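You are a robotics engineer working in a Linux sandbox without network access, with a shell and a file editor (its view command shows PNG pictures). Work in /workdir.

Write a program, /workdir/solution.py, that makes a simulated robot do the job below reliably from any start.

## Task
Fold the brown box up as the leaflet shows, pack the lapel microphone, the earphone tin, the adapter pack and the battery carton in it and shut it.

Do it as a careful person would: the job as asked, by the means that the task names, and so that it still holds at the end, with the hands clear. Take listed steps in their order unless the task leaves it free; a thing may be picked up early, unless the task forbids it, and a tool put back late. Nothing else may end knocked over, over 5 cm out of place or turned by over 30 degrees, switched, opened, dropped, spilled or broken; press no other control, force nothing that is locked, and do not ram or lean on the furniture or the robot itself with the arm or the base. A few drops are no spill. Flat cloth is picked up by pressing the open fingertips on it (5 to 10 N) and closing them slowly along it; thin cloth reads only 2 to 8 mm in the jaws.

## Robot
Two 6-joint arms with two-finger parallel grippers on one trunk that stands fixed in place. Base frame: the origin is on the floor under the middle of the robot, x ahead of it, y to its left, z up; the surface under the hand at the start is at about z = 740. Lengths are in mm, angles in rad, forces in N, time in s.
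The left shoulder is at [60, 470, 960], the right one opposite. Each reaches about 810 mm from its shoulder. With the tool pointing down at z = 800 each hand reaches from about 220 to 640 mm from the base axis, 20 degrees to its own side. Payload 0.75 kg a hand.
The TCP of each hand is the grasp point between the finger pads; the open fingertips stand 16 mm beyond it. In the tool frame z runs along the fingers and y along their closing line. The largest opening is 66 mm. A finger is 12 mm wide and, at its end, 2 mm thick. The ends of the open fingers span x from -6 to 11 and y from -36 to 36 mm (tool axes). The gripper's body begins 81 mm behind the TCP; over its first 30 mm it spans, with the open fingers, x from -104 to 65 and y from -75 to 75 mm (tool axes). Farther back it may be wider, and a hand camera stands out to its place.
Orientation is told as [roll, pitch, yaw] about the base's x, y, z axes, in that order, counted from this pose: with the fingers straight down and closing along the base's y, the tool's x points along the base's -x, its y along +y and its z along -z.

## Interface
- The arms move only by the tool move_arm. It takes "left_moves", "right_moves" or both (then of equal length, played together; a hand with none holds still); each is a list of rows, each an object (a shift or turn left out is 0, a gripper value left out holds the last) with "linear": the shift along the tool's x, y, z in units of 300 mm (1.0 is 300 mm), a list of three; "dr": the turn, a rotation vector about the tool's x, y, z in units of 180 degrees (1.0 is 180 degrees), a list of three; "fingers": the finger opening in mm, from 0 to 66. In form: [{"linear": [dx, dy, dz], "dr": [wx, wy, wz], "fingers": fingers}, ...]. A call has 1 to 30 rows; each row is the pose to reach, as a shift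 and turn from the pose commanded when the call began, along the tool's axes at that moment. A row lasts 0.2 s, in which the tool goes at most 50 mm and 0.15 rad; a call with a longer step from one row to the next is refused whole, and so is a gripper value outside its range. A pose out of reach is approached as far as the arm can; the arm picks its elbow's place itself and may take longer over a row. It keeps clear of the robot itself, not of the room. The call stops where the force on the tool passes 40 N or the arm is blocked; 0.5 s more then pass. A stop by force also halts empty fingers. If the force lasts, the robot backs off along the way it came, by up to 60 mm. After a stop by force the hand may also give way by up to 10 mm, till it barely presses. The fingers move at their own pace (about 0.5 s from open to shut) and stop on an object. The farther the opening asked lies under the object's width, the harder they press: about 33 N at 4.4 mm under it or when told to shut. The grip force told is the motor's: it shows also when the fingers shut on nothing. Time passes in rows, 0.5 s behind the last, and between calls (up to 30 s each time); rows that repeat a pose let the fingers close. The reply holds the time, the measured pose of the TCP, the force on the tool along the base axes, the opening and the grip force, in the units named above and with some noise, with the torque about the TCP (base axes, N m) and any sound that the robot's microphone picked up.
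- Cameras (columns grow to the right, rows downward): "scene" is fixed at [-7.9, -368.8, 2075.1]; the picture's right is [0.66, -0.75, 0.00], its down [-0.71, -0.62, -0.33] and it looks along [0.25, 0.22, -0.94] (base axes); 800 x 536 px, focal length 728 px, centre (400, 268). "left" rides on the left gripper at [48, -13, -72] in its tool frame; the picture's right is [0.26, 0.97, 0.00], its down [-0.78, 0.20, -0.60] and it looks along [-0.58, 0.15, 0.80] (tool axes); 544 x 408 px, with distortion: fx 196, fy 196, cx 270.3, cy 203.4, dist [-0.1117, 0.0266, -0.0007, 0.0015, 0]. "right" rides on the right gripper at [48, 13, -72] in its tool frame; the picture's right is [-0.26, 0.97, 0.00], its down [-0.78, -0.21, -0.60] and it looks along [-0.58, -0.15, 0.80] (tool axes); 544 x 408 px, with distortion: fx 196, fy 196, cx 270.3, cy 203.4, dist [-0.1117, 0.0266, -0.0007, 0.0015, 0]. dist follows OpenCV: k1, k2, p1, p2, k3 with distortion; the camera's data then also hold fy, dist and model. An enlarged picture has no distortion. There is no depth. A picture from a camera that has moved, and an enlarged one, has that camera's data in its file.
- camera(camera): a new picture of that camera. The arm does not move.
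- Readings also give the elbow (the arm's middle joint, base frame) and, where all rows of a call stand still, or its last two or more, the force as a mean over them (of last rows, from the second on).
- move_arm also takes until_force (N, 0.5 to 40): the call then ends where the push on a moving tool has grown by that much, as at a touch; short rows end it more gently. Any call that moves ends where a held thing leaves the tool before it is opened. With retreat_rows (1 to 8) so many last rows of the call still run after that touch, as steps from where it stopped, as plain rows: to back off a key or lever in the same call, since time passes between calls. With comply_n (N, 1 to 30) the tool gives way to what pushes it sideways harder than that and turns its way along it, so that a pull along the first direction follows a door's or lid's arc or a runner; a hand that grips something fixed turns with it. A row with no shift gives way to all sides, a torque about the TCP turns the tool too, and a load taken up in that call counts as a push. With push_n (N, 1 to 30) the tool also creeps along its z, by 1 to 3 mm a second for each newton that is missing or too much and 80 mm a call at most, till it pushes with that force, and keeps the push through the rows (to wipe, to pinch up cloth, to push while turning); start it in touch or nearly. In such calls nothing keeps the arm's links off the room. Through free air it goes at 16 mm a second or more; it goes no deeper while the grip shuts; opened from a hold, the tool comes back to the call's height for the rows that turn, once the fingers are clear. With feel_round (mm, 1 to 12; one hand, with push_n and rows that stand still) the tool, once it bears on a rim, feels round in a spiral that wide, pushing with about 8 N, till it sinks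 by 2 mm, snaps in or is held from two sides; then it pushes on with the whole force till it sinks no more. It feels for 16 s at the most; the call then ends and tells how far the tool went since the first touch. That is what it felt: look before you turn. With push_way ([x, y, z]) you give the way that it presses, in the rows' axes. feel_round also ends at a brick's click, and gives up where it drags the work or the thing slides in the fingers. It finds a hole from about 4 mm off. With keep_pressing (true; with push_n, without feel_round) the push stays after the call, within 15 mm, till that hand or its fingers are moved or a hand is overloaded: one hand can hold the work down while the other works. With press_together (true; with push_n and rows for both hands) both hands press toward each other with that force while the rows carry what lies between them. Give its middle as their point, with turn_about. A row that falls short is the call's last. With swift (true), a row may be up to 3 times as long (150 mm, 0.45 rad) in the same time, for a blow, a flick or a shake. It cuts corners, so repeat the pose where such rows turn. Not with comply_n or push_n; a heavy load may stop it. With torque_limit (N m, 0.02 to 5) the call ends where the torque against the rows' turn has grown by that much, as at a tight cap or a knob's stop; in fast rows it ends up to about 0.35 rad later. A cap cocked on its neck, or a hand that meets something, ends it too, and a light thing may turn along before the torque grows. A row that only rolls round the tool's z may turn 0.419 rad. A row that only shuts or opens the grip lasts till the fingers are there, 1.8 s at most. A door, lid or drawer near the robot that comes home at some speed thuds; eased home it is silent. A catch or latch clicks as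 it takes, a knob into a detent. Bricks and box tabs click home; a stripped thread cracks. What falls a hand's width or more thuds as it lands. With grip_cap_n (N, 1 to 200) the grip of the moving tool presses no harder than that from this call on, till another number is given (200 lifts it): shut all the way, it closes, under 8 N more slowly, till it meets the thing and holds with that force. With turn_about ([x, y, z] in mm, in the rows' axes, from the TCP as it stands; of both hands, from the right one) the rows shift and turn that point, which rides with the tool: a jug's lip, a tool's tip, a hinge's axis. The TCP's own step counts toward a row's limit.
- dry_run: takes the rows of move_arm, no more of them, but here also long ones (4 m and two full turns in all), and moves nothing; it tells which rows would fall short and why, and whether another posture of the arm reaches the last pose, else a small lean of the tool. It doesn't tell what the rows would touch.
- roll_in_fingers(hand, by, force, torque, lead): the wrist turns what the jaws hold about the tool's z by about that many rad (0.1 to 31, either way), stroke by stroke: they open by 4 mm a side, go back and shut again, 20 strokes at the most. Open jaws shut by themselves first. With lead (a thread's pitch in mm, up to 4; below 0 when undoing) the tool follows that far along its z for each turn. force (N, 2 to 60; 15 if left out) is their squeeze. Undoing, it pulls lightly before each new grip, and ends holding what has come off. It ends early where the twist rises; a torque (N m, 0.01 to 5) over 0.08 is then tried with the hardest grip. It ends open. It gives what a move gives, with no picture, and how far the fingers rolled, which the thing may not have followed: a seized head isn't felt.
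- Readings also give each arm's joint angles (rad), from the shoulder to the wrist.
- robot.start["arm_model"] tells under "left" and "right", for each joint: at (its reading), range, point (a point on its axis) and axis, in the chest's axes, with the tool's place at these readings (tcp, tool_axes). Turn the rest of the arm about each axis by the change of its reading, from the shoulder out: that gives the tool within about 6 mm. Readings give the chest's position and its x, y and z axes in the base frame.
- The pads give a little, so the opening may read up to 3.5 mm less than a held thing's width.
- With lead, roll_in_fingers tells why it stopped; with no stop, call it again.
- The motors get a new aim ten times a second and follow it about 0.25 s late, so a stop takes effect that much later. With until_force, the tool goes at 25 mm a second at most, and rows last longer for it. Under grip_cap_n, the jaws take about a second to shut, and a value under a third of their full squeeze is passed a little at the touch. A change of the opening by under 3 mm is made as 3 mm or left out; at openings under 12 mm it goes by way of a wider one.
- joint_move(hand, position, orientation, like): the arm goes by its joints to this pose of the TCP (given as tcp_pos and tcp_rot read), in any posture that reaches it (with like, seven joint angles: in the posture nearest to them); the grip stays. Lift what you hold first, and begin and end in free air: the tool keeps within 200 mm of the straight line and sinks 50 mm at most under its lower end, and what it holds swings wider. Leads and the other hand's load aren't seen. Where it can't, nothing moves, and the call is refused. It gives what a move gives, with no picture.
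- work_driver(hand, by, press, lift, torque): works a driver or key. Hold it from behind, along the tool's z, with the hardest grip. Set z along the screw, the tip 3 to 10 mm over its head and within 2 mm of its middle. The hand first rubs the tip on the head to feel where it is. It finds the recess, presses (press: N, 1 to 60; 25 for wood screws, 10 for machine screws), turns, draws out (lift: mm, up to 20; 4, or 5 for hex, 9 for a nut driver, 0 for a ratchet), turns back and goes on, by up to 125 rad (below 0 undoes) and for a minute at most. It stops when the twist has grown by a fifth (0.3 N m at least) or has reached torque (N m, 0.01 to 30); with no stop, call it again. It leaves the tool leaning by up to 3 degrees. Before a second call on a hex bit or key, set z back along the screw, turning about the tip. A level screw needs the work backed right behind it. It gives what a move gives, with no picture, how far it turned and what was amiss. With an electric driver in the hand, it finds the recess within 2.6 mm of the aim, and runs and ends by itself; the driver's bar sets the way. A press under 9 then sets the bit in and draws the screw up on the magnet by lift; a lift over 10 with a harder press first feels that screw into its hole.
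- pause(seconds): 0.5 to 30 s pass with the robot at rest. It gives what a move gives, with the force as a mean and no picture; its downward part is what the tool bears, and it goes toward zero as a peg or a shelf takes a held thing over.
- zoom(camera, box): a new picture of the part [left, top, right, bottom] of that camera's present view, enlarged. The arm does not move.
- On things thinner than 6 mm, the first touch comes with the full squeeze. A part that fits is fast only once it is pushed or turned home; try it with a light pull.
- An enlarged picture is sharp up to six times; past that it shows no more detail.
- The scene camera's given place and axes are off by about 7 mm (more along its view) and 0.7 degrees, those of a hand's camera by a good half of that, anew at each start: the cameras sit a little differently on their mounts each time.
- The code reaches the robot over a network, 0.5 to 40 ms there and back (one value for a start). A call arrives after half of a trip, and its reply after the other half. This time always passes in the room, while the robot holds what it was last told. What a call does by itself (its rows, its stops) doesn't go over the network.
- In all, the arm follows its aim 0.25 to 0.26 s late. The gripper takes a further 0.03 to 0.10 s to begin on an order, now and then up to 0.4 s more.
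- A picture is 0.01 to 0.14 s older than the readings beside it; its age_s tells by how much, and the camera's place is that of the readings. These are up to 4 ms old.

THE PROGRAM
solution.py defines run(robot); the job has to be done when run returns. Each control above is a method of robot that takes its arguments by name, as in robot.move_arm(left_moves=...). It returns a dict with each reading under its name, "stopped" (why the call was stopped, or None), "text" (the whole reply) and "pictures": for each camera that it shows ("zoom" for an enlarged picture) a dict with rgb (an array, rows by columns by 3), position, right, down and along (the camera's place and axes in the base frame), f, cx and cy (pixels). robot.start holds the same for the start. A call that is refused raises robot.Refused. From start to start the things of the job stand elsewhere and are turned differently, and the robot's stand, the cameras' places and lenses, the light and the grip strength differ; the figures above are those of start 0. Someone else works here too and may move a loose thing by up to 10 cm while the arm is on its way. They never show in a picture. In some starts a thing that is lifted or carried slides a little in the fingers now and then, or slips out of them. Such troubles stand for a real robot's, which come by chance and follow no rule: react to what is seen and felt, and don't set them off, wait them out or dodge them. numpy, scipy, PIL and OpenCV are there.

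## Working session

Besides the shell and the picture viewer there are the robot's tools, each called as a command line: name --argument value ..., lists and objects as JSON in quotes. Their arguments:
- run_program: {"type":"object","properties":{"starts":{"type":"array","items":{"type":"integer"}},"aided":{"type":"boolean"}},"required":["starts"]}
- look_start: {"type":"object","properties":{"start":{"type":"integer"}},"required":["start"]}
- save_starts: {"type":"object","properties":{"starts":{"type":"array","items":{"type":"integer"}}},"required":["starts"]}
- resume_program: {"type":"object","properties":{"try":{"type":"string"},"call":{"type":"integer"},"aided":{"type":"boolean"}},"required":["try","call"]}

Start 0 reads:
t: 0.0
left_tcp_pos: [287.8, -13.2, 1033.1]
left_tcp_rot: [0.016, 0.007, -0.005]
left_wrist_force: [-0.3, -1.7, 0.6]
left_moment: [0.06, 0.01, 0.04]
left_gripper_width: 66.0
left_grip_force: 0.0
left_joint angles: [1.131, 0.813, 0.0, 0.382, 0.002, 1.965, 1.124]
left_elbow: [170.1, 236.0, 1122.8]
right_tcp_pos: [345.0, -467.4, 1057.5]
right_tcp_rot: [0.0, 0.012, -0.004]
right_wrist_force: [-0.5, -0.6, 0.2]
right_moment: [0.0, 0.01, 0.01]
right_gripper_width: 66.0
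right_grip_force: 0.0
right_joint angles: [0.009, -0.236, 0.0, 1.834, 0.0, 1.555, 0.012]
right_elbow: [48.0, -469.9, 1265.9]
chest position: [0.0, -0.1, 960.0]
chest axes: [[1.0, 0.0, 0.0], [0.0, 1.0, 0.0], [0.0, 0.0, 1.0]]
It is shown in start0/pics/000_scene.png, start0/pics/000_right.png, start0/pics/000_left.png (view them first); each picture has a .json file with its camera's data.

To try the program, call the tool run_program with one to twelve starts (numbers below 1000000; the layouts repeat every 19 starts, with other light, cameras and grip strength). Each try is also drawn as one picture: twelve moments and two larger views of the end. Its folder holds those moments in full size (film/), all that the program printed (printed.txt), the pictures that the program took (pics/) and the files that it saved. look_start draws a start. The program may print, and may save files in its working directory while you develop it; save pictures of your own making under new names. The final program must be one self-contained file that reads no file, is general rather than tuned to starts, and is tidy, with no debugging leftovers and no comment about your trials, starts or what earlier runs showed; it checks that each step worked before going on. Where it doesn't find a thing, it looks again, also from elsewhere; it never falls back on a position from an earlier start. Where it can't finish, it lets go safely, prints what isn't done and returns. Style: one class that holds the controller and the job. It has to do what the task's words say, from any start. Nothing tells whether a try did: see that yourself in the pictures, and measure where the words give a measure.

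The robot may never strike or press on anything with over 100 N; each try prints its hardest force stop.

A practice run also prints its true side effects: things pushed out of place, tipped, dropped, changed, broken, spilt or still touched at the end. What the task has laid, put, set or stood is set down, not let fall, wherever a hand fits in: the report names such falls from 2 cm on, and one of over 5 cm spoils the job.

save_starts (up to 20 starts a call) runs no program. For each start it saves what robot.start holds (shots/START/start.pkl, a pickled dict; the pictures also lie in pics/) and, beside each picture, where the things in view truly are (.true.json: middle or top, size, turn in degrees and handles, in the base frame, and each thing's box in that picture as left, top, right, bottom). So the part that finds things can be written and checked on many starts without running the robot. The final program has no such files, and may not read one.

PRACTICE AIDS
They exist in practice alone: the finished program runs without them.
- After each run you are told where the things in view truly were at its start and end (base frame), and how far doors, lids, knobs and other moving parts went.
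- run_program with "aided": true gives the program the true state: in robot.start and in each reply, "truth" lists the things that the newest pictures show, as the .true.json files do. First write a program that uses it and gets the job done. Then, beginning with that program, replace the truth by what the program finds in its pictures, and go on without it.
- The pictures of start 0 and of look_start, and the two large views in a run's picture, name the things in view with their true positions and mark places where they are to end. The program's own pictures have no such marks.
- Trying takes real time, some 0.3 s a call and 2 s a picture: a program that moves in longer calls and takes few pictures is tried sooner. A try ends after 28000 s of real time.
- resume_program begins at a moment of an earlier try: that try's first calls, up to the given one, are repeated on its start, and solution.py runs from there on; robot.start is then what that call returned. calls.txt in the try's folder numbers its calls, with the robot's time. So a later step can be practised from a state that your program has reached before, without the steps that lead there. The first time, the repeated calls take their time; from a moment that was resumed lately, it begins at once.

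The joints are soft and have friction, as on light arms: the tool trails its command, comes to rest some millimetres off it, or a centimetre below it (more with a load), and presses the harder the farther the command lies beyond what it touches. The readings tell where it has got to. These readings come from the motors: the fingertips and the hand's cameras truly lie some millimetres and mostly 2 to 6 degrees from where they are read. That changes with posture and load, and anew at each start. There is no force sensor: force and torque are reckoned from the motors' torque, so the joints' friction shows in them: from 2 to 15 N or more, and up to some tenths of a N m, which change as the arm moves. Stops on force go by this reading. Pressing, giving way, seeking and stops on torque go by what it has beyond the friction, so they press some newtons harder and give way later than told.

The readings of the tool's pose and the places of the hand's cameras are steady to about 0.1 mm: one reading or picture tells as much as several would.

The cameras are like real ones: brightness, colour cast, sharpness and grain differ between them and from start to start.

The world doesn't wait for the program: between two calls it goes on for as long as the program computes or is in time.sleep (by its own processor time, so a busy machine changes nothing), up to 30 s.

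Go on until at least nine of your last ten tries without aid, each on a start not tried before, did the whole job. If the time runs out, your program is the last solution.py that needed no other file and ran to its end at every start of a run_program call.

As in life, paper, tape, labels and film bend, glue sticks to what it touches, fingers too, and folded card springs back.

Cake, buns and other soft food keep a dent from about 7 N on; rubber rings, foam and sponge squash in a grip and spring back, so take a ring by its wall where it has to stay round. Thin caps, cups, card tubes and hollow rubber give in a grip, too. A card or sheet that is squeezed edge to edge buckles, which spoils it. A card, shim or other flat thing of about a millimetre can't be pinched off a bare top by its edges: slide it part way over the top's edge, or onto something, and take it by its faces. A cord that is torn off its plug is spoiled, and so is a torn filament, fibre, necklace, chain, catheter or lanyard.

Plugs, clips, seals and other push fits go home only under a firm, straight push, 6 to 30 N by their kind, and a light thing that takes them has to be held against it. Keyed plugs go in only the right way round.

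```bash
cd /workdir; ls -laR . | head -60; nproc; free -g; python3 -c "import sys, numpy, scipy, cv2; print(sys.version, numpy.__version__, scipy.__version__, cv2.__version__)"
```

```text
.:
total 16
drwxr-xr-x  4 agent agent 4096 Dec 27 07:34 .
drwxr-xr-x 22 root  root  4096 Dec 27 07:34 ..
drwxr-xr-x  2 agent agent 4096 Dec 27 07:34 pics
drwxr-xr-x  3 agent agent 4096 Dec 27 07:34 start0

./pics:
total 8
drwxr-xr-x 2 agent agent 4096 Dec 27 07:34 .
drwxr-xr-x 4 agent agent 4096 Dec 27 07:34 ..

./start0:
total 12
drwxr-xr-x 3 agent agent 4096 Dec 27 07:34 .
drwxr-xr-x 4 agent agent 4096 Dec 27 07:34 ..
drwxr-xr-x 2 agent agent 4096 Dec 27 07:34 pics

./start0/pics:
total 1288
drwxr-xr-x 2 agent agent   4096 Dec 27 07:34 .
drwxr-xr-x 3 agent agent   4096 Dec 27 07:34 ..
-rw-r--r-- 1 agent agent    274 Jan  1  1970 000_left.json
-rw-r--r-- 1 agent agent 298580 Jan  1  1970 000_left.png
-rw-r--r-- 1 agent agent    277 Jan  1  1970 000_right.json
-rw-r--r-- 1 agent agent 264598 Jan  1  1970 000_right.png
-rw-r--r-- 1 agent agent    195 Jan  1  1970 000_scene.json
-rw-r--r-- 1 agent agent 733103 Jan  1  1970 000_scene.png
2
               total        used        free      shared  buff/cache   available
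Mem:               3           0           3           0           0           3
Swap:              0           0           0
3.13.15 (main, Aug  5 2026, 12:25:43) [GCC 15.3.0] 2.3.5 1.16.1 4.12.0
```

View /workdir/start0/pics/000_scene.png

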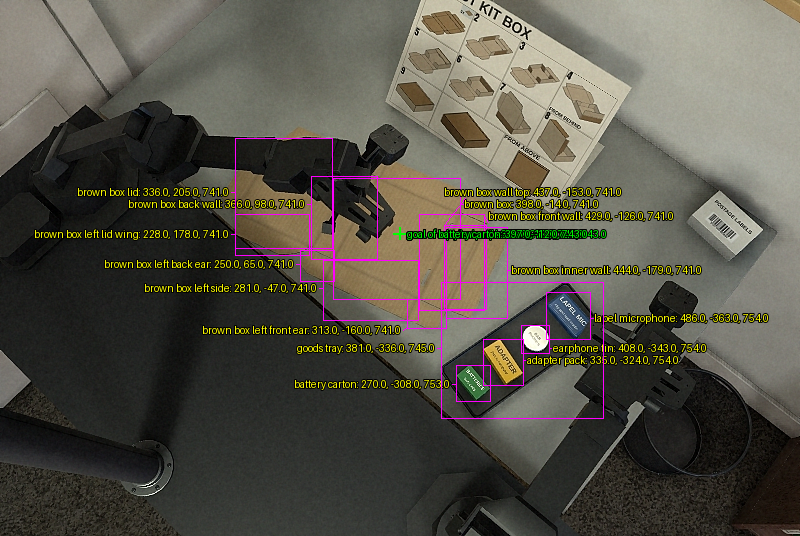

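View /workdir/start0/pics/000_right.png

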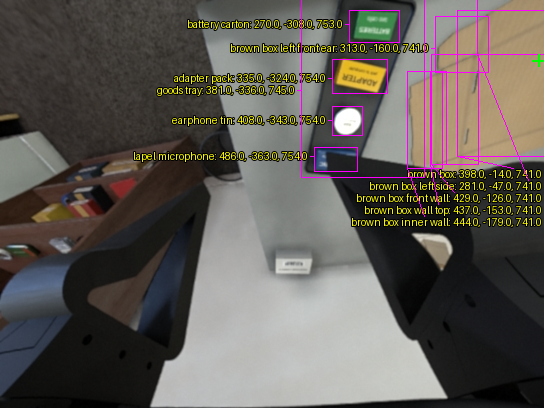

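View /workdir/start0/pics/000_left.png

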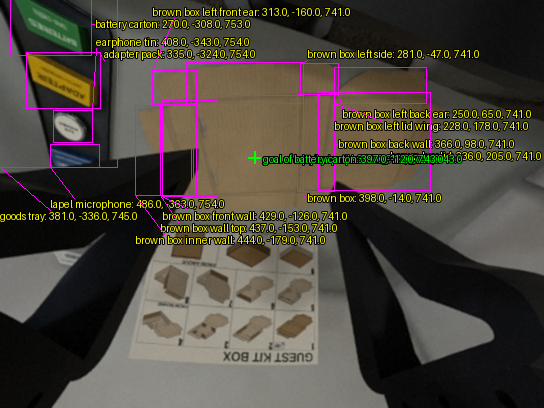

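save_starts --starts '[0,1,2,3,4,5,6,7,8,9,10,11,12,13,14,15,16,17,18]'

```text
shots/0: start.pkl, pics/000_scene.true.json, pics/000_right.true.json, pics/000_left.true.json
shots/1: start.pkl, pics/000_scene.true.json, pics/000_right.true.json, pics/000_left.true.json
shots/2: start.pkl, pics/000_scene.true.json, pics/000_right.true.json, pics/000_left.true.json
shots/3: start.pkl, pics/000_scene.true.json, pics/000_right.true.json, pics/000_left.true.json
shots/4: start.pkl, pics/000_scene.true.json, pics/000_right.true.json, pics/000_left.true.json
shots/5: start.pkl, pics/000_scene.true.json, pics/000_right.true.json, pics/000_left.true.json
shots/6: start.pkl, pics/000_scene.true.json, pics/000_right.true.json, pics/000_left.true.json
shots/7: start.pkl, pics/000_scene.true.json, pics/000_right.true.json, pics/000_left.true.json
shots/8: start.pkl, pics/000_scene.true.json, pics/000_right.true.json, pics/000_left.true.json
shots/9: start.pkl, pics/000_scene.true.json, pics/000_right.true.json, pics/000_left.true.json
shots/10: start.pkl, pics/000_scene.true.json, pics/000_right.true.json, pics/000_left.true.json
shots/11: start.pkl, pics/000_scene.true.json, pics/000_right.true.json, pics/000_left.true.json
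shots/12: start.pkl, pics/000_scene.true.json, pics/000_right.true.json, pics/000_left.true.json
shots/13: start.pkl, pics/000_scene.true.json, pics/000_right.true.json, pics/000_left.true.json
shots/14: start.pkl, pics/000_scene.true.json, pics/000_right.true.json, pics/000_left.true.json
shots/15: start.pkl, pics/000_scene.true.json, pics/000_right.true.json, pics/000_left.true.json
shots/16: start.pkl, pics/000_scene.true.json, pics/000_right.true.json, pics/000_left.true.json
shots/17: start.pkl, pics/000_scene.true.json, pics/000_right.true.json, pics/000_left.true.json
shots/18: start.pkl, pics/000_scene.true.json, pics/000_right.true.json, pics/000_left.true.json
```

```bash
cd /workdir; cat start0/pics/*.json; echo; ls -R shots | head -30; cat shots/0/pics/*scene*.true.json
```

```text
{"position": [240.2, -27.8, 1105.4], "right": [-0.2511, 0.9677, 0.0178], "down": [0.7821, 0.192, 0.5929], "along": [0.5704, 0.1628, -0.8051], "f": 196.0, "cx": 270.3, "cy": 203.4, "fy": 196.0, "dist": [-0.1117, 0.0266, -0.0007, 0.0015, 0], "model": "radial", "age_s": 0.102}{"position": [297.4, -455.0, 1129.6], "right": [0.2591, 0.9659, -0.0024], "down": [0.7834, -0.2086, 0.5855], "along": [0.565, -0.1536, -0.8107], "f": 196.0, "cx": 270.3, "cy": 203.4, "fy": 196.0, "dist": [-0.1117, 0.0266, -0.0007, 0.0015, 0], "model": "radial", "age_s": 0.109}{"position": [-7.9, -368.8, 2075.1], "right": [0.6609, -0.7505, 0.0], "down": [-0.7083, -0.6238, -0.3304], "along": [0.248, 0.2184, -0.9438], "f": 727.9, "cx": 400.0, "cy": 268.0, "age_s": 0.129}
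shots:
0
1
10
11
12
13
14
15
16
17
18
2
3
4
5
6
7
8
9

shots/0:
pics
start.pkl

shots/0/pics:
000_left.json
000_left.png
000_left.true.json
000_right.json
{"time_s": 0.0, "things": [{"name": "brown box", "centre": [398.0, -14.0, 741.0], "size": [193.0, 183.0, 3.0], "yaw": 16.0, "tilt": 0, "foot_top_z": [740.0, 743.0], "box": [333, 178, 460, 299]}, {"name": "lapel microphone", "centre": [486.0, -363.0, 754.0], "size": [82.0, 46.0, 21.0], "yaw": -101.0, "tilt": 0, "foot_top_z": [744.0, 765.0], "box": [546, 292, 590, 339]}, {"name": "brown box inside", "top": [397.0, -12.0, 743.0], "size": [166.0, 146.0], "yaw": 16.0}, {"name": "earphone tin", "centre": [408.0, -343.0, 754.0], "size": [49.0, 49.0, 20.0], "yaw": -104.0, "tilt": 0, "foot_top_z": [744.0, 764.0], "box": [521, 325, 549, 353]}, {"name": "adapter pack", "centre": [335.0, -324.0, 754.0], "size": [74.0, 36.0, 20.0], "yaw": -107.0, "tilt": 0, "foot_top_z": [744.0, 764.0], "box": [483, 339, 523, 385]}, {"name": "battery carton", "centre": [270.0, -308.0, 753.0], "size": [56.0, 32.0, 18.0], "yaw": -100.0, "tilt": 0, "foot_top_z": [744.0, 762.0], "box": [456, 365, 490, 401]}, {"name": "brown box left side", "centre": [281.0, -47.0, 741.0], "moves": "turns", "axis": [-0.27, 0.96, 0.0], "pivot": [305.0, -40.0, 741.0], "now": 0.0, "shut_open": [90.0, 0.0], "box": [323, 260, 418, 320]}, {"name": "brown box left back ear", "centre": [250.0, 65.0, 741.0], "handles": [[254.0, 87.0, 741.0]], "moves": "turns", "axis": [0.96, 0.27, 0.0], "pivot": [257.0, 38.0, 741.0], "now": 0.0, "shut_open": [90.0, 0.0], "box": [300, 250, 334, 281]}, {"name": "brown box back wall", "centre": [366.0, 98.0, 741.0], "moves": "turns", "axis": [0.96, 0.27, 0.0], "pivot": [373.0, 74.0, 741.0], "now": -0.0, "shut_open": [90.0, 0.0], "box": [311, 176, 377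, 259]}, {"name": "brown box left front ear", "centre": [313.0, -160.0, 741.0], "handles": [[329.0, -179.0, 741.0]], "moves": "turns", "axis": [-0.96, -0.27, 0.0], "pivot": [304.0, -132.0, 741.0], "now": -0.0, "shut_open": [90.0, 0.0], "box": [407, 299, 446, 328]}, {"name": "brown box front wall", "centre": [429.0, -126.0, 741.0], "moves": "turns", "axis": [-0.96, -0.27, 0.0], "pivot": [423.0, -102.0, 741.0], "now": -0.0, "shut_open": [90.0, 0.0], "box": [419, 214, 484, 310]}, {"name": "goods tray", "centre": [381.0, -336.0, 745.0], "size": [115.0, 300.0, 10.0], "yaw": -104.0, "tilt": 0, "foot_top_z": [740.0, 750.0], "box": [441, 282, 603, 418]}, {"name": "brown box left lid wing", "centre": [228.0, 178.0, 741.0], "handles": [[212.0, 185.0, 741.0]], "moves": "turns", "axis": [-0.27, 0.96, 0.0], "pivot": [248.0, 180.0, 741.0], "now": 0.0, "shut_open": [90.0, 0.0], "box": [235, 214, 309, 255]}, {"name": "brown box wall top", "centre": [437.0, -153.0, 741.0], "moves": "turns", "axis": [-0.96, -0.27, 0.0], "pivot": [436.0, -149.0, 741.0], "now": -0.0, "shut_open": [90.0, 0.0], "box": [444, 225, 486, 309]}, {"name": "brown box lid", "centre": [336.0, 205.0, 741.0], "moves": "turns", "axis": [0.96, 0.27, 0.0], "pivot": [360.0, 121.0, 741.0], "now": 0.0, "shut_open": [90.0, 0.0], "box": [235, 138, 332, 248]}, {"name": "brown box inner wall", "centre": [444.0, -179.0, 741.0], "handles": [[449.0, -195.0, 741.0]], "moves": "turns", "axis": [-0.96, -0.27, 0.0], "pivot": [438.0, -156.0, 741.0], "now": 0.0, "shut_open": [90.0, 0.0], "box": [446, 227, 507, 318]}]}
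```

```bash
cd /workdir; mkdir -p tmp; python3 -c "
import pickle, json
s=pickle.load(open('shots/0/start.pkl','rb'))
for k,v in s.items():
    if k=='pictures':
        for c,p in v.items(): print(c,{a:(b.shape if hasattr(b,'shape') and b.size>10 else b) for a,b in p.items()})
    else: print(k, repr(v)[:3000])
"
python3 -c "
import json
for i in range(19):
    d=json.load(open(f'shots/{i}/pics/000_scene.true.json'))
    print(i)
    for t in d['things']:
        if 'size' in t: print('   ',t['name'],t.get('centre',t.get('top')),t['size'],t['yaw'])
"
python3 -c "
from PIL import Image
ims=[Image.open(f'shots/{i}/pics/000_scene.png') for i in range(19)]
for k in range(0,19,6):
    W=Image.new('RGB',(1600,536*3))
    for j,im in enumerate(ims[k:k+6]): W.paste(im,((j%2)*800,(j//2)*536))
    W.save(f'tmp/sheet{k}.png')
"
```

```text
stopped None
text 't: 0.0\nleft_tcp_pos: [287.8, -13.2, 1033.1]\nleft_tcp_rot: [0.016, 0.007, -0.005]\nleft_wrist_force: [-0.3, -1.7, 0.6]\nleft_moment: [0.06, 0.01, 0.04]\nleft_gripper_width: 66.0\nleft_grip_force: 0.0\nleft_joint angles: [1.131, 0.813, 0.0, 0.382, 0.002, 1.965, 1.124]\nleft_elbow: [170.1, 236.0, 1122.8]\nright_tcp_pos: [345.0, -467.4, 1057.5]\nright_tcp_rot: [0.0, 0.012, -0.004]\nright_wrist_force: [-0.5, -0.6, 0.2]\nright_moment: [0.0, 0.01, 0.01]\nright_gripper_width: 66.0\nright_grip_force: 0.0\nright_joint angles: [0.009, -0.236, 0.0, 1.834, 0.0, 1.555, 0.012]\nright_elbow: [48.0, -469.9, 1265.9]\nchest position: [0.0, -0.1, 960.0]\nchest axes: [[1.0, 0.0, 0.0], [0.0, 1.0, 0.0], [0.0, 0.0, 1.0]]'
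t 0.0
left_tcp_pos [287.8, -13.2, 1033.1]
left_tcp_rot [0.016, 0.007, -0.005]
left_wrist_force [-0.3, -1.7, 0.6]
left_moment [0.06, 0.01, 0.04]
left_gripper_width 66.0
left_grip_force 0.0
left_joint angles [1.131, 0.813, 0.0, 0.382, 0.002, 1.965, 1.124]
left_elbow [170.1, 236.0, 1122.8]
right_tcp_pos [345.0, -467.4, 1057.5]
right_tcp_rot [0.0, 0.012, -0.004]
right_wrist_force [-0.5, -0.6, 0.2]
right_moment [0.0, 0.01, 0.01]
right_gripper_width 66.0
right_grip_force 0.0
right_joint angles [0.009, -0.236, 0.0, 1.834, 0.0, 1.555, 0.012]
right_elbow [48.0, -469.9, 1265.9]
chest position [0.0, -0.1, 960.0]
chest axes [[1.0, 0.0, 0.0], [0.0, 1.0, 0.0], [0.0, 0.0, 1.0]]
scene {'position': array([  -7.9, -368.8, 2075.1]), 'right': array([ 0.6609, -0.7505,  0.    ]), 'down': array([-0.7083, -0.6238, -0.3304]), 'along': array([ 0.248 ,  0.2184, -0.9438]), 'f': 727.9, 'cx': 400.0, 'cy': 268.0, 'age_s': 0.129, 'rgb': (536, 800, 3)}
right {'position': array([ 297.4, -455. , 1129.6]), 'right': array([ 0.2591,  0.9659, -0.0024]), 'down': array([ 0.7834, -0.2086,  0.5855]), 'along': array([ 0.565 , -0.1536, -0.8107]), 'f': 196.0, 'cx': 270.3, 'cy': 203.4, 'fy': 196.0, 'dist': array([-0.1117,  0.0266, -0.0007,  0.0015,  0.    ]), 'model': 'radial', 'age_s': 0.109, 'rgb': (408, 544, 3)}
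left {'position': array([ 240.2,  -27.8, 1105.4]), 'right': array([-0.2511,  0.9677,  0.0178]), 'down': array([0.7821, 0.192 , 0.5929]), 'along': array([ 0.5704,  0.1628, -0.8051]), 'f': 196.0, 'cx': 270.3, 'cy': 203.4, 'fy': 196.0, 'dist': array([-0.1117,  0.0266, -0.0007,  0.0015,  0.    ]), 'model': 'radial', 'age_s': 0.102, 'rgb': (408, 544, 3)}
arm_model {'left': {'at': [1.1301, 0.81332, 0.0, 0.38135, 0.00087, 1.96454, 1.12382], 'range': [[-3.05433, 3.05433], [-1.81514, 1.22173], [0.0, 0.0], [0.03491, 3.10669], [-3.05433, 3.05433], [-1.8326, 2.19911], [-3.05433, 3.05433]], 'point': [[60.0, 470.0, -48.1], [60.0, 470.0, 0.0], [60.0, 470.0, 0.0], [170.4, 235.8, 162.9], [249.8, 67.6, 236.3], [289.4, -16.5, 273.1], [288.5, -14.9, 168.3]], 'axis': [[0.0, 0.0, -1.0], [0.9045, 0.4265, 0.0], [0.0, 0.0, 0.0], [0.9045, 0.4265, 0.0], [-0.3967, 0.8413, -0.3673], [0.9046, 0.4262, -0.0009], [0.0083, -0.0156, 0.9998]], 'slides': [False, False, False, False, False, False, False], 'tcp': [287.8, -13.4, 73.4], 'tool_axes': [[-1.0, 0.0059, 0.0076], [0.006, 0.9999, 0.0156], [-0.0075, 0.0156, -0.9999]]}, 'right': {'at': [0.00838, -0.23614, 0.0, 1.83521, 0.00087, 1.55579, 0.01152], 'range': [[-3.05433, 3.05433], [-1.81514, 1.22173], [0.0, 0.0], [0.03491, 3.10669], [-3.05433, 3.05433], [-1.8326, 2.19911], [-3.05433, 3.05433]], 'point': [[60.0, -470.0, -48.0], [60.0, -470.0, 0.0], [60.0, -470.0, 0.0], [47.7, -470.1, 305.6], [247.6, -468.4, 300.0], [347.6, -467.6, 297.1], [346.2, -467.5, 192.4]], 'axis': [[0.0, 0.0, 1.0], [-0.0084, 1.0, 0.0], [0.0, 0.0, 0.0], [-0.0084, 1.0, 0.0], [0.9996, 0.0084, -0.0283], [-0.0083, 1.0, 0.0008], [-0.0132, 0.0007, -0.9999]], 'slides': [False, False, False, False, False, False, False], 'tcp': [345.0, -467.5, 97.4], 'tool_axes': [[-0.9999, 0.0039, 0.0124], [0.0039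, 1.0, 0.0007], [-0.0124, 0.0007, -0.9999]]}}
0
    brown box [398.0, -14.0, 741.0] [193.0, 183.0, 3.0] 16.0
    lapel microphone [486.0, -363.0, 754.0] [82.0, 46.0, 21.0] -101.0
    brown box inside [397.0, -12.0, 743.0] [166.0, 146.0] 16.0
    earphone tin [408.0, -343.0, 754.0] [49.0, 49.0, 20.0] -104.0
    adapter pack [335.0, -324.0, 754.0] [74.0, 36.0, 20.0] -107.0
    battery carton [270.0, -308.0, 753.0] [56.0, 32.0, 18.0] -100.0
    goods tray [381.0, -336.0, 745.0] [115.0, 300.0, 10.0] -104.0
1
    brown box [440.0, 44.0, 741.0] [193.0, 183.0, 3.0] -10.0
    lapel microphone [540.0, -281.0, 754.0] [82.0, 46.0, 21.0] -82.0
    brown box inside [440.0, 45.0, 743.0] [166.0, 146.0] -10.0
    earphone tin [459.0, -288.0, 754.0] [49.0, 49.0, 20.0] -85.0
    adapter pack [385.0, -295.0, 754.0] [74.0, 36.0, 20.0] -88.0
    battery carton [318.0, -302.0, 753.0] [56.0, 32.0, 18.0] -81.0
    goods tray [432.0, -291.0, 745.0] [115.0, 300.0, 10.0] -85.0
2
    brown box [436.0, 49.0, 741.0] [193.0, 183.0, 3.0] 1.0
    lapel microphone [528.0, -280.0, 754.0] [82.0, 46.0, 21.0] -84.0
    brown box inside [436.0, 51.0, 743.0] [166.0, 146.0] 1.0
    earphone tin [447.0, -283.0, 754.0] [49.0, 49.0, 20.0] -87.0
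    adapter pack [372.0, -287.0, 754.0] [74.0, 36.0, 20.0] -90.0
    battery carton [305.0, -290.0, 753.0] [56.0, 32.0, 18.0] -83.0
    goods tray [420.0, -285.0, 745.0] [115.0, 300.0, 10.0] -87.0
3
    brown box [486.0, 36.0, 741.0] [193.0, 183.0, 3.0] -11.0
    lapel microphone [630.0, -289.0, 754.0] [82.0, 46.0, 21.0] -85.0
    brown box inside [487.0, 38.0, 743.0] [166.0, 146.0] -11.0
    earphone tin [549.0, -292.0, 754.0] [49.0, 49.0, 20.0] -88.0
    adapter pack [474.0, -295.0, 754.0] [74.0, 36.0, 20.0] -91.0
    battery carton [407.0, -298.0, 753.0] [56.0, 32.0, 18.0] -84.0
    goods tray [522.0, -293.0, 745.0] [115.0, 300.0, 10.0] -88.0
4
    brown box [445.0, 37.0, 741.0] [193.0, 183.0, 3.0] -2.0
    lapel microphone [551.0, -291.0, 754.0] [82.0, 46.0, 21.0] -91.0
    brown box inside [445.0, 38.0, 743.0] [166.0, 146.0] -2.0
    earphone tin [470.0, -286.0, 754.0] [49.0, 49.0, 20.0] -94.0
    adapter pack [396.0, -281.0, 754.0] [74.0, 36.0, 20.0] -97.0
    battery carton [329.0, -276.0, 753.0] [56.0, 32.0, 18.0] -90.0
    goods tray [444.0, -284.0, 745.0] [115.0, 300.0, 10.0] -94.0
5
    brown box [454.0, 42.0, 741.0] [193.0, 183.0, 3.0] 6.0
    lapel microphone [523.0, -265.0, 754.0] [82.0, 46.0, 21.0] -86.0
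    brown box inside [453.0, 43.0, 743.0] [166.0, 146.0] 6.0
    earphone tin [442.0, -267.0, 754.0] [49.0, 49.0, 20.0] -89.0
    adapter pack [367.0, -269.0, 754.0] [74.0, 36.0, 20.0] -92.0
    battery carton [300.0, -270.0, 753.0] [56.0, 32.0, 18.0] -85.0
    goods tray [415.0, -268.0, 745.0] [115.0, 300.0, 10.0] -89.0
6
    brown box [469.0, -11.0, 741.0] [193.0, 183.0, 3.0] -10.0
    lapel microphone [556.0, -283.0, 754.0] [82.0, 46.0, 21.0] -93.0
    brown box inside [469.0, -9.0, 743.0] [166.0, 146.0] -10.0
    earphone tin [476.0, -273.0, 754.0] [49.0, 49.0, 20.0] -96.0
    adapter pack [401.0, -265.0, 754.0] [74.0, 36.0, 20.0] -99.0
    battery carton [335.0, -257.0, 753.0] [56.0, 32.0, 18.0] -92.0
    goods tray [449.0, -270.0, 745.0] [115.0, 300.0, 10.0] -96.0
7
    brown box [424.0, 43.0, 741.0] [193.0, 183.0, 3.0] 14.0
    lapel microphone [542.0, -299.0, 754.0] [82.0, 46.0, 21.0] -96.0
    brown box inside [423.0, 45.0, 743.0] [166.0, 146.0] 14.0
    earphone tin [462.0, -286.0, 754.0] [49.0, 49.0, 20.0] -99.0
    adapter pack [388.0, -274.0, 754.0] [74.0, 36.0, 20.0] -102.0
    battery carton [322.0, -263.0, 753.0] [56.0, 32.0, 18.0] -95.0
    goods tray [435.0, -282.0, 745.0] [115.0, 300.0, 10.0] -99.0
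8
    brown box [461.0, 8.0, 741.0] [193.0, 183.0, 3.0] -3.0
    lapel microphone [584.0, -334.0, 754.0] [82.0, 46.0, 21.0] -99.0
    brown box inside [461.0, 10.0, 743.0] [166.0, 146.0] -3.0
    earphone tin [505.0, -317.0, 754.0] [49.0, 49.0, 20.0] -102.0
    adapter pack [431.0, -301.0, 754.0] [74.0, 36.0, 20.0] -105.0
    battery carton [366.0, -287.0, 753.0] [56.0, 32.0, 18.0] -98.0
    goods tray [478.0, -311.0, 745.0] [115.0, 300.0, 10.0] -102.0
9
    brown box [476.0, 38.0, 741.0] [193.0, 183.0, 3.0] 6.0
    lapel microphone [539.0, -254.0, 754.0] [82.0, 46.0, 21.0] -83.0
    brown box inside [476.0, 40.0, 743.0] [166.0, 146.0] 6.0
    earphone tin [458.0, -260.0, 754.0] [49.0, 49.0, 20.0] -86.0
    adapter pack [383.0, -266.0, 754.0] [74.0, 36.0, 20.0] -89.0
    battery carton [317.0, -271.0, 753.0] [56.0, 32.0, 18.0] -82.0
    goods tray [431.0, -263.0, 745.0] [115.0, 300.0, 10.0] -86.0
10
    brown box [467.0, 3.0, 741.0] [193.0, 183.0, 3.0] 6.0
    lapel microphone [480.0, -278.0, 754.0] [82.0, 46.0, 21.0] -89.0
    brown box inside [467.0, 4.0, 743.0] [166.0, 146.0] 6.0
    earphone tin [400.0, -275.0, 754.0] [49.0, 49.0, 20.0] -92.0
    adapter pack [325.0, -271.0, 754.0] [74.0, 36.0, 20.0] -95.0
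    battery carton [258.0, -268.0, 753.0] [56.0, 32.0, 18.0] -88.0
    goods tray [373.0, -273.0, 745.0] [115.0, 300.0, 10.0] -92.0
11
    brown box [405.0, 19.0, 741.0] [193.0, 183.0, 3.0] -3.0
    lapel microphone [550.0, -258.0, 754.0] [82.0, 46.0, 21.0] -76.0
    brown box inside [405.0, 21.0, 743.0] [166.0, 146.0] -3.0
    earphone tin [471.0, -274.0, 754.0] [49.0, 49.0, 20.0] -79.0
    adapter pack [397.0, -289.0, 754.0] [74.0, 36.0, 20.0] -82.0
    battery carton [332.0, -302.0, 753.0] [56.0, 32.0, 18.0] -75.0
    goods tray [444.0, -280.0, 745.0] [115.0, 300.0, 10.0] -79.0
12
    brown box [471.0, 11.0, 741.0] [193.0, 183.0, 3.0] 7.0
    lapel microphone [641.0, -275.0, 754.0] [82.0, 46.0, 21.0] -93.0
    brown box inside [471.0, 12.0, 743.0] [166.0, 146.0] 7.0
    earphone tin [560.0, -267.0, 754.0] [49.0, 49.0, 20.0] -96.0
    adapter pack [486.0, -259.0, 754.0] [74.0, 36.0, 20.0] -99.0
    battery carton [419.0, -253.0, 753.0] [56.0, 32.0, 18.0] -92.0
13
    brown box [376.0, 34.0, 741.0] [193.0, 183.0, 3.0] -8.0
    lapel microphone [494.0, -279.0, 754.0] [82.0, 46.0, 21.0] -89.0
    brown box inside [376.0, 35.0, 743.0] [166.0, 146.0] -8.0
    earphone tin [413.0, -276.0, 754.0] [49.0, 49.0, 20.0] -92.0
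    adapter pack [339.0, -274.0, 754.0] [74.0, 36.0, 20.0] -95.0
    battery carton [272.0, -271.0, 753.0] [56.0, 32.0, 18.0] -88.0
    goods tray [386.0, -275.0, 745.0] [115.0, 300.0, 10.0] -92.0
14
    brown box [427.0, 28.0, 741.0] [193.0, 183.0, 3.0] -6.0
    lapel microphone [560.0, -266.0, 754.0] [82.0, 46.0, 21.0] -80.0
    brown box inside [427.0, 30.0, 743.0] [166.0, 146.0] -6.0
    earphone tin [480.0, -276.0, 754.0] [49.0, 49.0, 20.0] -83.0
    adapter pack [405.0, -284.0, 754.0] [74.0, 36.0, 20.0] -86.0
    battery carton [339.0, -292.0, 753.0] [56.0, 32.0, 18.0] -79.0
    goods tray [453.0, -279.0, 745.0] [115.0, 300.0, 10.0] -83.0
15
    brown box [466.0, 5.0, 741.0] [193.0, 183.0, 3.0] 2.0
    lapel microphone [535.0, -276.0, 754.0] [82.0, 46.0, 21.0] -93.0
    brown box inside [466.0, 7.0, 743.0] [166.0, 146.0] 2.0
    earphone tin [454.0, -267.0, 754.0] [49.0, 49.0, 20.0] -96.0
    adapter pack [380.0, -260.0, 754.0] [74.0, 36.0, 20.0] -99.0
    battery carton [313.0, -253.0, 753.0] [56.0, 32.0, 18.0] -92.0
    goods tray [427.0, -265.0, 745.0] [115.0, 300.0, 10.0] -96.0
16
    brown box [407.0, -3.0, 741.0] [193.0, 183.0, 3.0] 0.0
    lapel microphone [562.0, -301.0, 754.0] [82.0, 46.0, 21.0] -80.0
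    brown box inside [407.0, -1.0, 743.0] [166.0, 146.0] 0.0
    earphone tin [481.0, -311.0, 754.0] [49.0, 49.0, 20.0] -83.0
    adapter pack [407.0, -321.0, 754.0] [74.0, 36.0, 20.0] -86.0
    battery carton [340.0, -329.0, 753.0] [56.0, 32.0, 18.0] -79.0
    goods tray [454.0, -315.0, 745.0] [115.0, 300.0, 10.0] -83.0
17
    brown box [439.0, 42.0, 741.0] [193.0, 183.0, 3.0] -3.0
    lapel microphone [587.0, -248.0, 754.0] [82.0, 46.0, 21.0] -81.0
    brown box inside [439.0, 44.0, 743.0] [166.0, 146.0] -3.0
    earphone tin [507.0, -257.0, 754.0] [49.0, 49.0, 20.0] -84.0
    adapter pack [432.0, -266.0, 754.0] [74.0, 36.0, 20.0] -87.0
    battery carton [366.0, -273.0, 753.0] [56.0, 32.0, 18.0] -80.0
18
    brown box [449.0, 56.0, 741.0] [193.0, 183.0, 3.0] -4.0
    lapel microphone [535.0, -300.0, 754.0] [82.0, 46.0, 21.0] -100.0
    brown box inside [449.0, 58.0, 743.0] [166.0, 146.0] -4.0
    earphone tin [456.0, -282.0, 754.0] [49.0, 49.0, 20.0] -103.0
    adapter pack [383.0, -265.0, 754.0] [74.0, 36.0, 20.0] -106.0
    battery carton [318.0, -250.0, 753.0] [56.0, 32.0, 18.0] -99.0
    goods tray [430.0, -276.0, 745.0] [115.0, 300.0, 10.0] -103.0
```

View /workdir/tmp/sheet0.png

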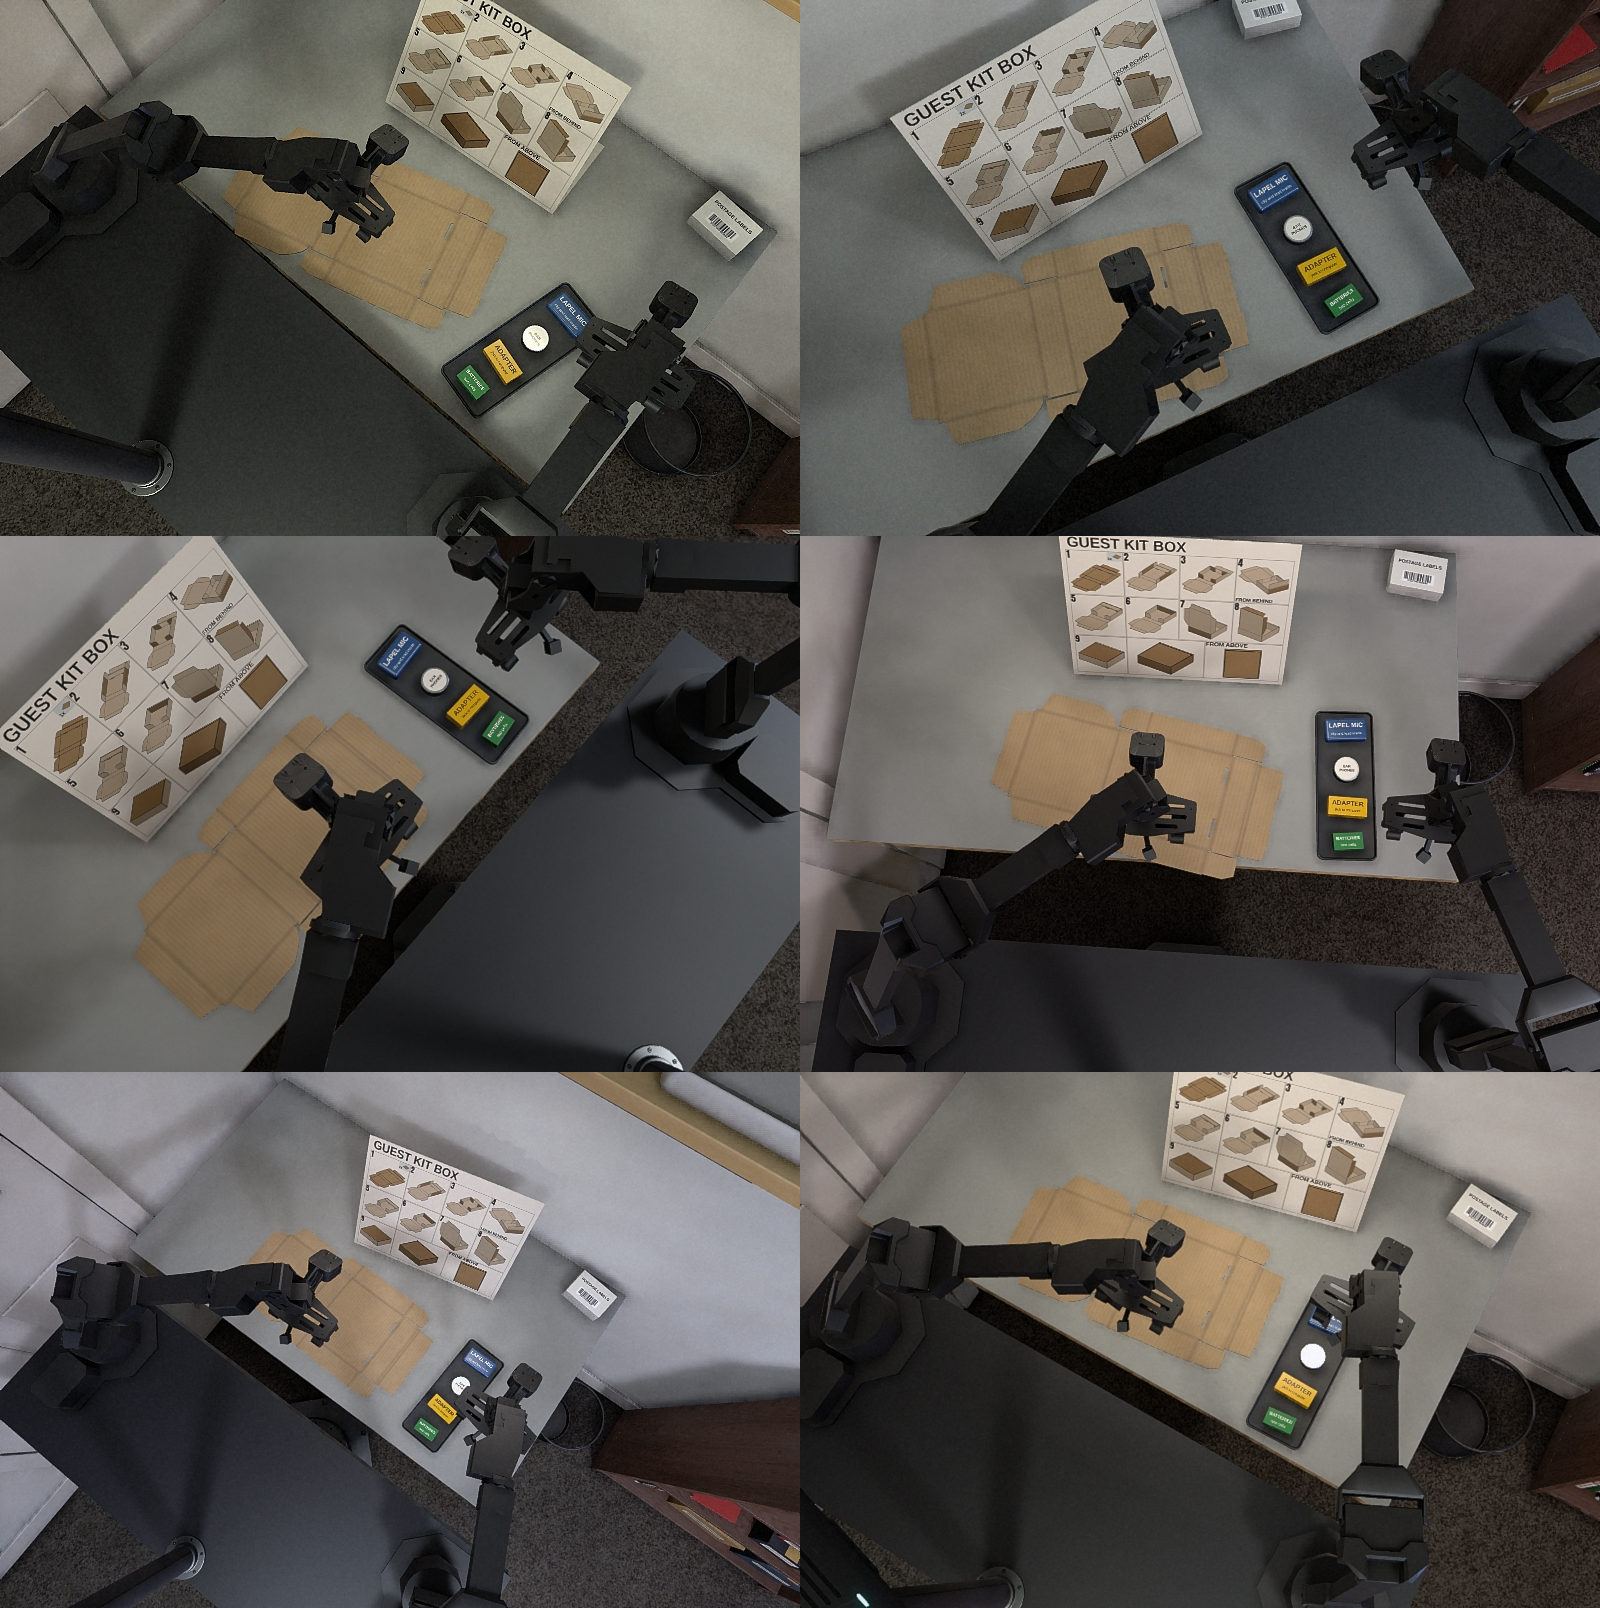

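```bash
cd /workdir; cat > solution.py <<'EOF'
import numpy as np, json
from PIL import Image
def run(robot):
    print([m for m in dir(robot) if not m.startswith('_')])
    for k,b in enumerate([[250,0,510,160],[260,15,385,98],[385,15,510,98],[260,70,385,153],[385,70,510,153]]):
        r=robot.zoom(camera='scene',box=b)
        p=r['pictures']['zoom']
        print({a:(v.shape if a=='rgb' else v) for a,v in p.items()})
    rows=[{"linear":[0,(i+1)*40/300,0],"dr":[0,0,0]} for i in range(9)]
    r=robot.move_arm(left_moves=rows)
    print(r['text']); print(r.keys()); print(r['pictures'].keys())
    r=robot.camera(camera='scene')
    print(json.dumps(r.get('truth')))
    r=robot.zoom(camera='scene',box=[180,145,490,352])
    r=robot.zoom(camera='scene',box=[360,160,490,350])
    r=robot.zoom(camera='scene',box=[180,145,360,330])
EOF
```

```text
(no output)
```

run_program --starts '[3]' --aided true

```text
start 3: the program ran to its end; ended at 3 s after 10 calls; force stops 0; side effects: none; picture: runs/002_start3/film.png
truly, at the start (base frame, mm): brown box middle [486.0, 36.0, 741.0], turned -11.0 degrees; lapel microphone middle [630.0, -289.0, 754.0], turned -85.0 degrees; brown box inside top [487.0, 38.0, 743.0], turned -11.0 degrees; earphone tin middle [549.0, -292.0, 754.0], turned -88.0 degrees; adapter pack middle [474.0, -295.0, 754.0], turned -91.0 degrees; battery carton middle [407.0, -298.0, 753.0], turned -84.0 degrees; brown box left side middle [368.0, 59.0, 741.0], turned to 0.0 degrees (shut 90.0, open 0.0); goods tray middle [522.0, -293.0, 745.0], turned -88.0 degrees; brown box left back ear middle [390.0, 173.0, 741.0], turned to 0.0 degrees (shut 90.0, open 0.0); brown box left front ear middle [345.0, -56.0, 741.0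], turned to -0.0 degrees (shut 90.0, open 0.0); brown box back wall middle [509.0, 150.0, 741.0], turned to -0.0 degrees (shut 90.0, open 0.0); brown box front wall middle [464.0, -78.0, 741.0], turned to -0.0 degrees (shut 90.0, open 0.0); brown box wall top middle [459.0, -106.0, 741.0], turned to -0.0 degrees (shut 90.0, open 0.0); brown box inner wall middle [454.0, -133.0, 741.0], turned to 0.0 degrees (shut 90.0, open 0.0); brown box left lid wing middle [421.0, 283.0, 741.0], turned to 0.0 degrees (shut 90.0, open 0.0); brown box right side middle [605.0, 13.0, 741.0], turned to 0.0 degrees (shut 90.0, open 0.0)
truly, at the end (base frame, mm): brown box middle [486.0, 36.0, 741.0], turned -11.0 degrees; lapel microphone middle [630.0, -289.0, 754.0], turned -85.0 degrees; brown box inside top [487.0, 38.0, 743.0], turned -11.0 degrees; earphone tin middle [549.0, -292.0, 754.0], turned -88.0 degrees; adapter pack middle [474.0, -295.0, 754.0], turned -91.0 degrees; battery carton middle [407.0, -298.0, 753.0], turned -84.0 degrees; goods tray middle [522.0, -293.0, 745.0], turned -88.0 degrees; brown box left lid wing middle [421.0, 283.0, 741.0], turned to 0.0 degrees (shut 90.0, open 0.0); brown box inner wall middle [454.0, -133.0, 741.0], turned to 0.0 degrees (shut 90.0, open 0.0); brown box lid flap middle [550.0, 364.0, 741.0], turned to 0.0 degrees (shut 90.0, open 0.0); brown box wall top middle [459.0, -106.0, 741.0], turned to -0.0 degrees (shut 90.0, open 0.0); brown box lid middle [530.0, 259.0, 741.0], turned to 0.0 degrees (shut 90.0, open 0.0); brown box left back ear middle [390.0, 173.0, 741.0], turned to 0.0 degrees (shut 90.0, open 0.0); brown box front wall middle [464.0, -78.0, 741.0], turned to -0.0 degrees (shut 90.0, open 0.0); brown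 box left front ear middle [345.0, -56.0, 741.0], turned to -0.0 degrees (shut 90.0, open 0.0); brown box right front ear middle [583.0, -103.0, 741.0], turned to -0.0 degrees (shut 90.0, open 0.0)
truly, parts that move: brown box left side turns from 90 (shut) to 0 (open) degrees: 0 at the start, 0 to 0 on the way, 0 at the end; brown box left back ear turns from 90 (shut) to 0 (open) degrees: 0 at the start, 0 to 0 on the way, 0 at the end; brown box left front ear turns from 90 (shut) to 0 (open) degrees: -0 at the start, -0 to -0 on the way, -0 at the end; brown box back wall turns from 90 (shut) to 0 (open) degrees: -0 at the start, -0 to -0 on the way, -0 at the end; brown box front wall turns from 90 (shut) to 0 (open) degrees: -0 at the start, -0 to -0 on the way, -0 at the end; brown box wall top turns from 90 (shut) to 0 (open) degrees: -0 at the start, -0 to -0 on the way, -0 at the end; brown box inner wall turns from 90 (shut) to 0 (open) degrees: 0 at the start, 0 to 0 on the way, 0 at the end; brown box left lid wing turns from 90 (shut) to 0 (open) degrees: 0 at the start, 0 to 0 on the way, 0 at the end
, 743.0], "size": [166.0, 146.0], "yaw": -11.0}, {"name": "earphone tin", "centre": [549.0, -292.0, 754.0], "size": [49.0, 49.0, 20.0], "yaw": -88.0, "tilt": 0, "foot_top_z": [744.0, 764.0]}, {"name": "adapter pack", "centre": [474.0, -295.0, 754.0], "size": [74.0, 36.0, 20.0], "yaw": -91.0, "tilt": 0, "foot_top_z": [744.0, 764.0]}, {"name": "battery carton", "centre": [407.0, -298.0, 753.0], "size": [56.0, 32.0, 18.0], "yaw": -84.0, "tilt": 0, "foot_top_z": [744.0, 762.0]}, {"name": "goods tray", "centre": [522.0, -293.0, 745.0], "size": [115.0, 300.0, 10.0], "yaw": -88.0, "tilt": 0, "foot_top_z": [740.0, 750.0]}, {"name": "brown box left lid wing", "centre":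 [421.0, 283.0, 741.0], "handles": [[410.0, 297.0, 741.0]], "moves": "turns", "axis": [0.19, 0.98, 0.0], "pivot": [439.0, 277.0, 741.0], "now": 0.0, "shut_open": [90.0, 0.0]}, {"name": "brown box inner wall", "centre": [454.0, -133.0, 741.0], "handles": [[451.0, -148.0, 741.0]], "moves": "turns", "axis": [-0.98, 0.19, 0.0], "pivot": [458.0, -109.0, 741.0], "now": 0.0, "shut_open": [90.0, 0.0]}, {"name": "brown box lid flap", "centre": [550.0, 364.0, 741.0], "handles": [[553.0, 376.0, 741.0]], "moves": "turns", "axis": [0.98, -0.19, 0.0], "pivot": [546.0, 344.0, 741.0], "now": 0.0, "shut_open": [90.0, 0.0]}, {"name": "brown box wall top", "centre": [459.0, -106.0, 741.0], "moves": "turns", "axis": [-0.98, 0.19, 0.0], "pivot": [460.0, -102.0, 741.0], "now": -0.0, "shut_open": [90.0, 0.0]}, {"name": "brown box lid", "centre": [530.0, 259.0, 741.0], "moves": "turns", "axis": [0.98, -0.19, 0.0], "pivot": [513.0, 174.0, 741.0], "now": 0.0, "shut_open": [90.0, 0.0]}, {"name": "brown box left back ear", "centre": [390.0, 173.0, 741.0], "handles": [[403.0, 191.0, 741.0]], "moves": "turns", "axis": [0.98, -0.19, 0.0], "pivot": [384.0, 146.0, 741.0], "now": 0.0, "shut_open": [90.0, 0.0]}, {"name": "brown box front wall", "centre": [464.0, -78.0, 741.0], "moves": "turns", "axis": [-0.98, 0.19, 0.0], "pivot": [469.0, -54.0, 741.0], "now": -0.0, "shut_open": [90.0, 0.0]}, {"name": "brown box left front ear", "centre": [345.0, -56.0, 741.0], "handles": [[351.0, -81.0, 741.0]], "moves": "turns", "axis": [-0.98, 0.19, 0.0], "pivot": [350.0, -28.0, 741.0], "now": -0.0, "shut_open": [90.0, 0.0]}, {"name": "brown box right front ear", "centre": [583.0, -103.0, 741.0], "handles": [[574.0, -124.0, 741.0]], "moves": "turns", "axis": [-0.98, 0.19, 0.0], "pivot": [589.0, -74.0, 741.0], "now": -0.0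, "shut_open": [90.0, 0.0]}]
```

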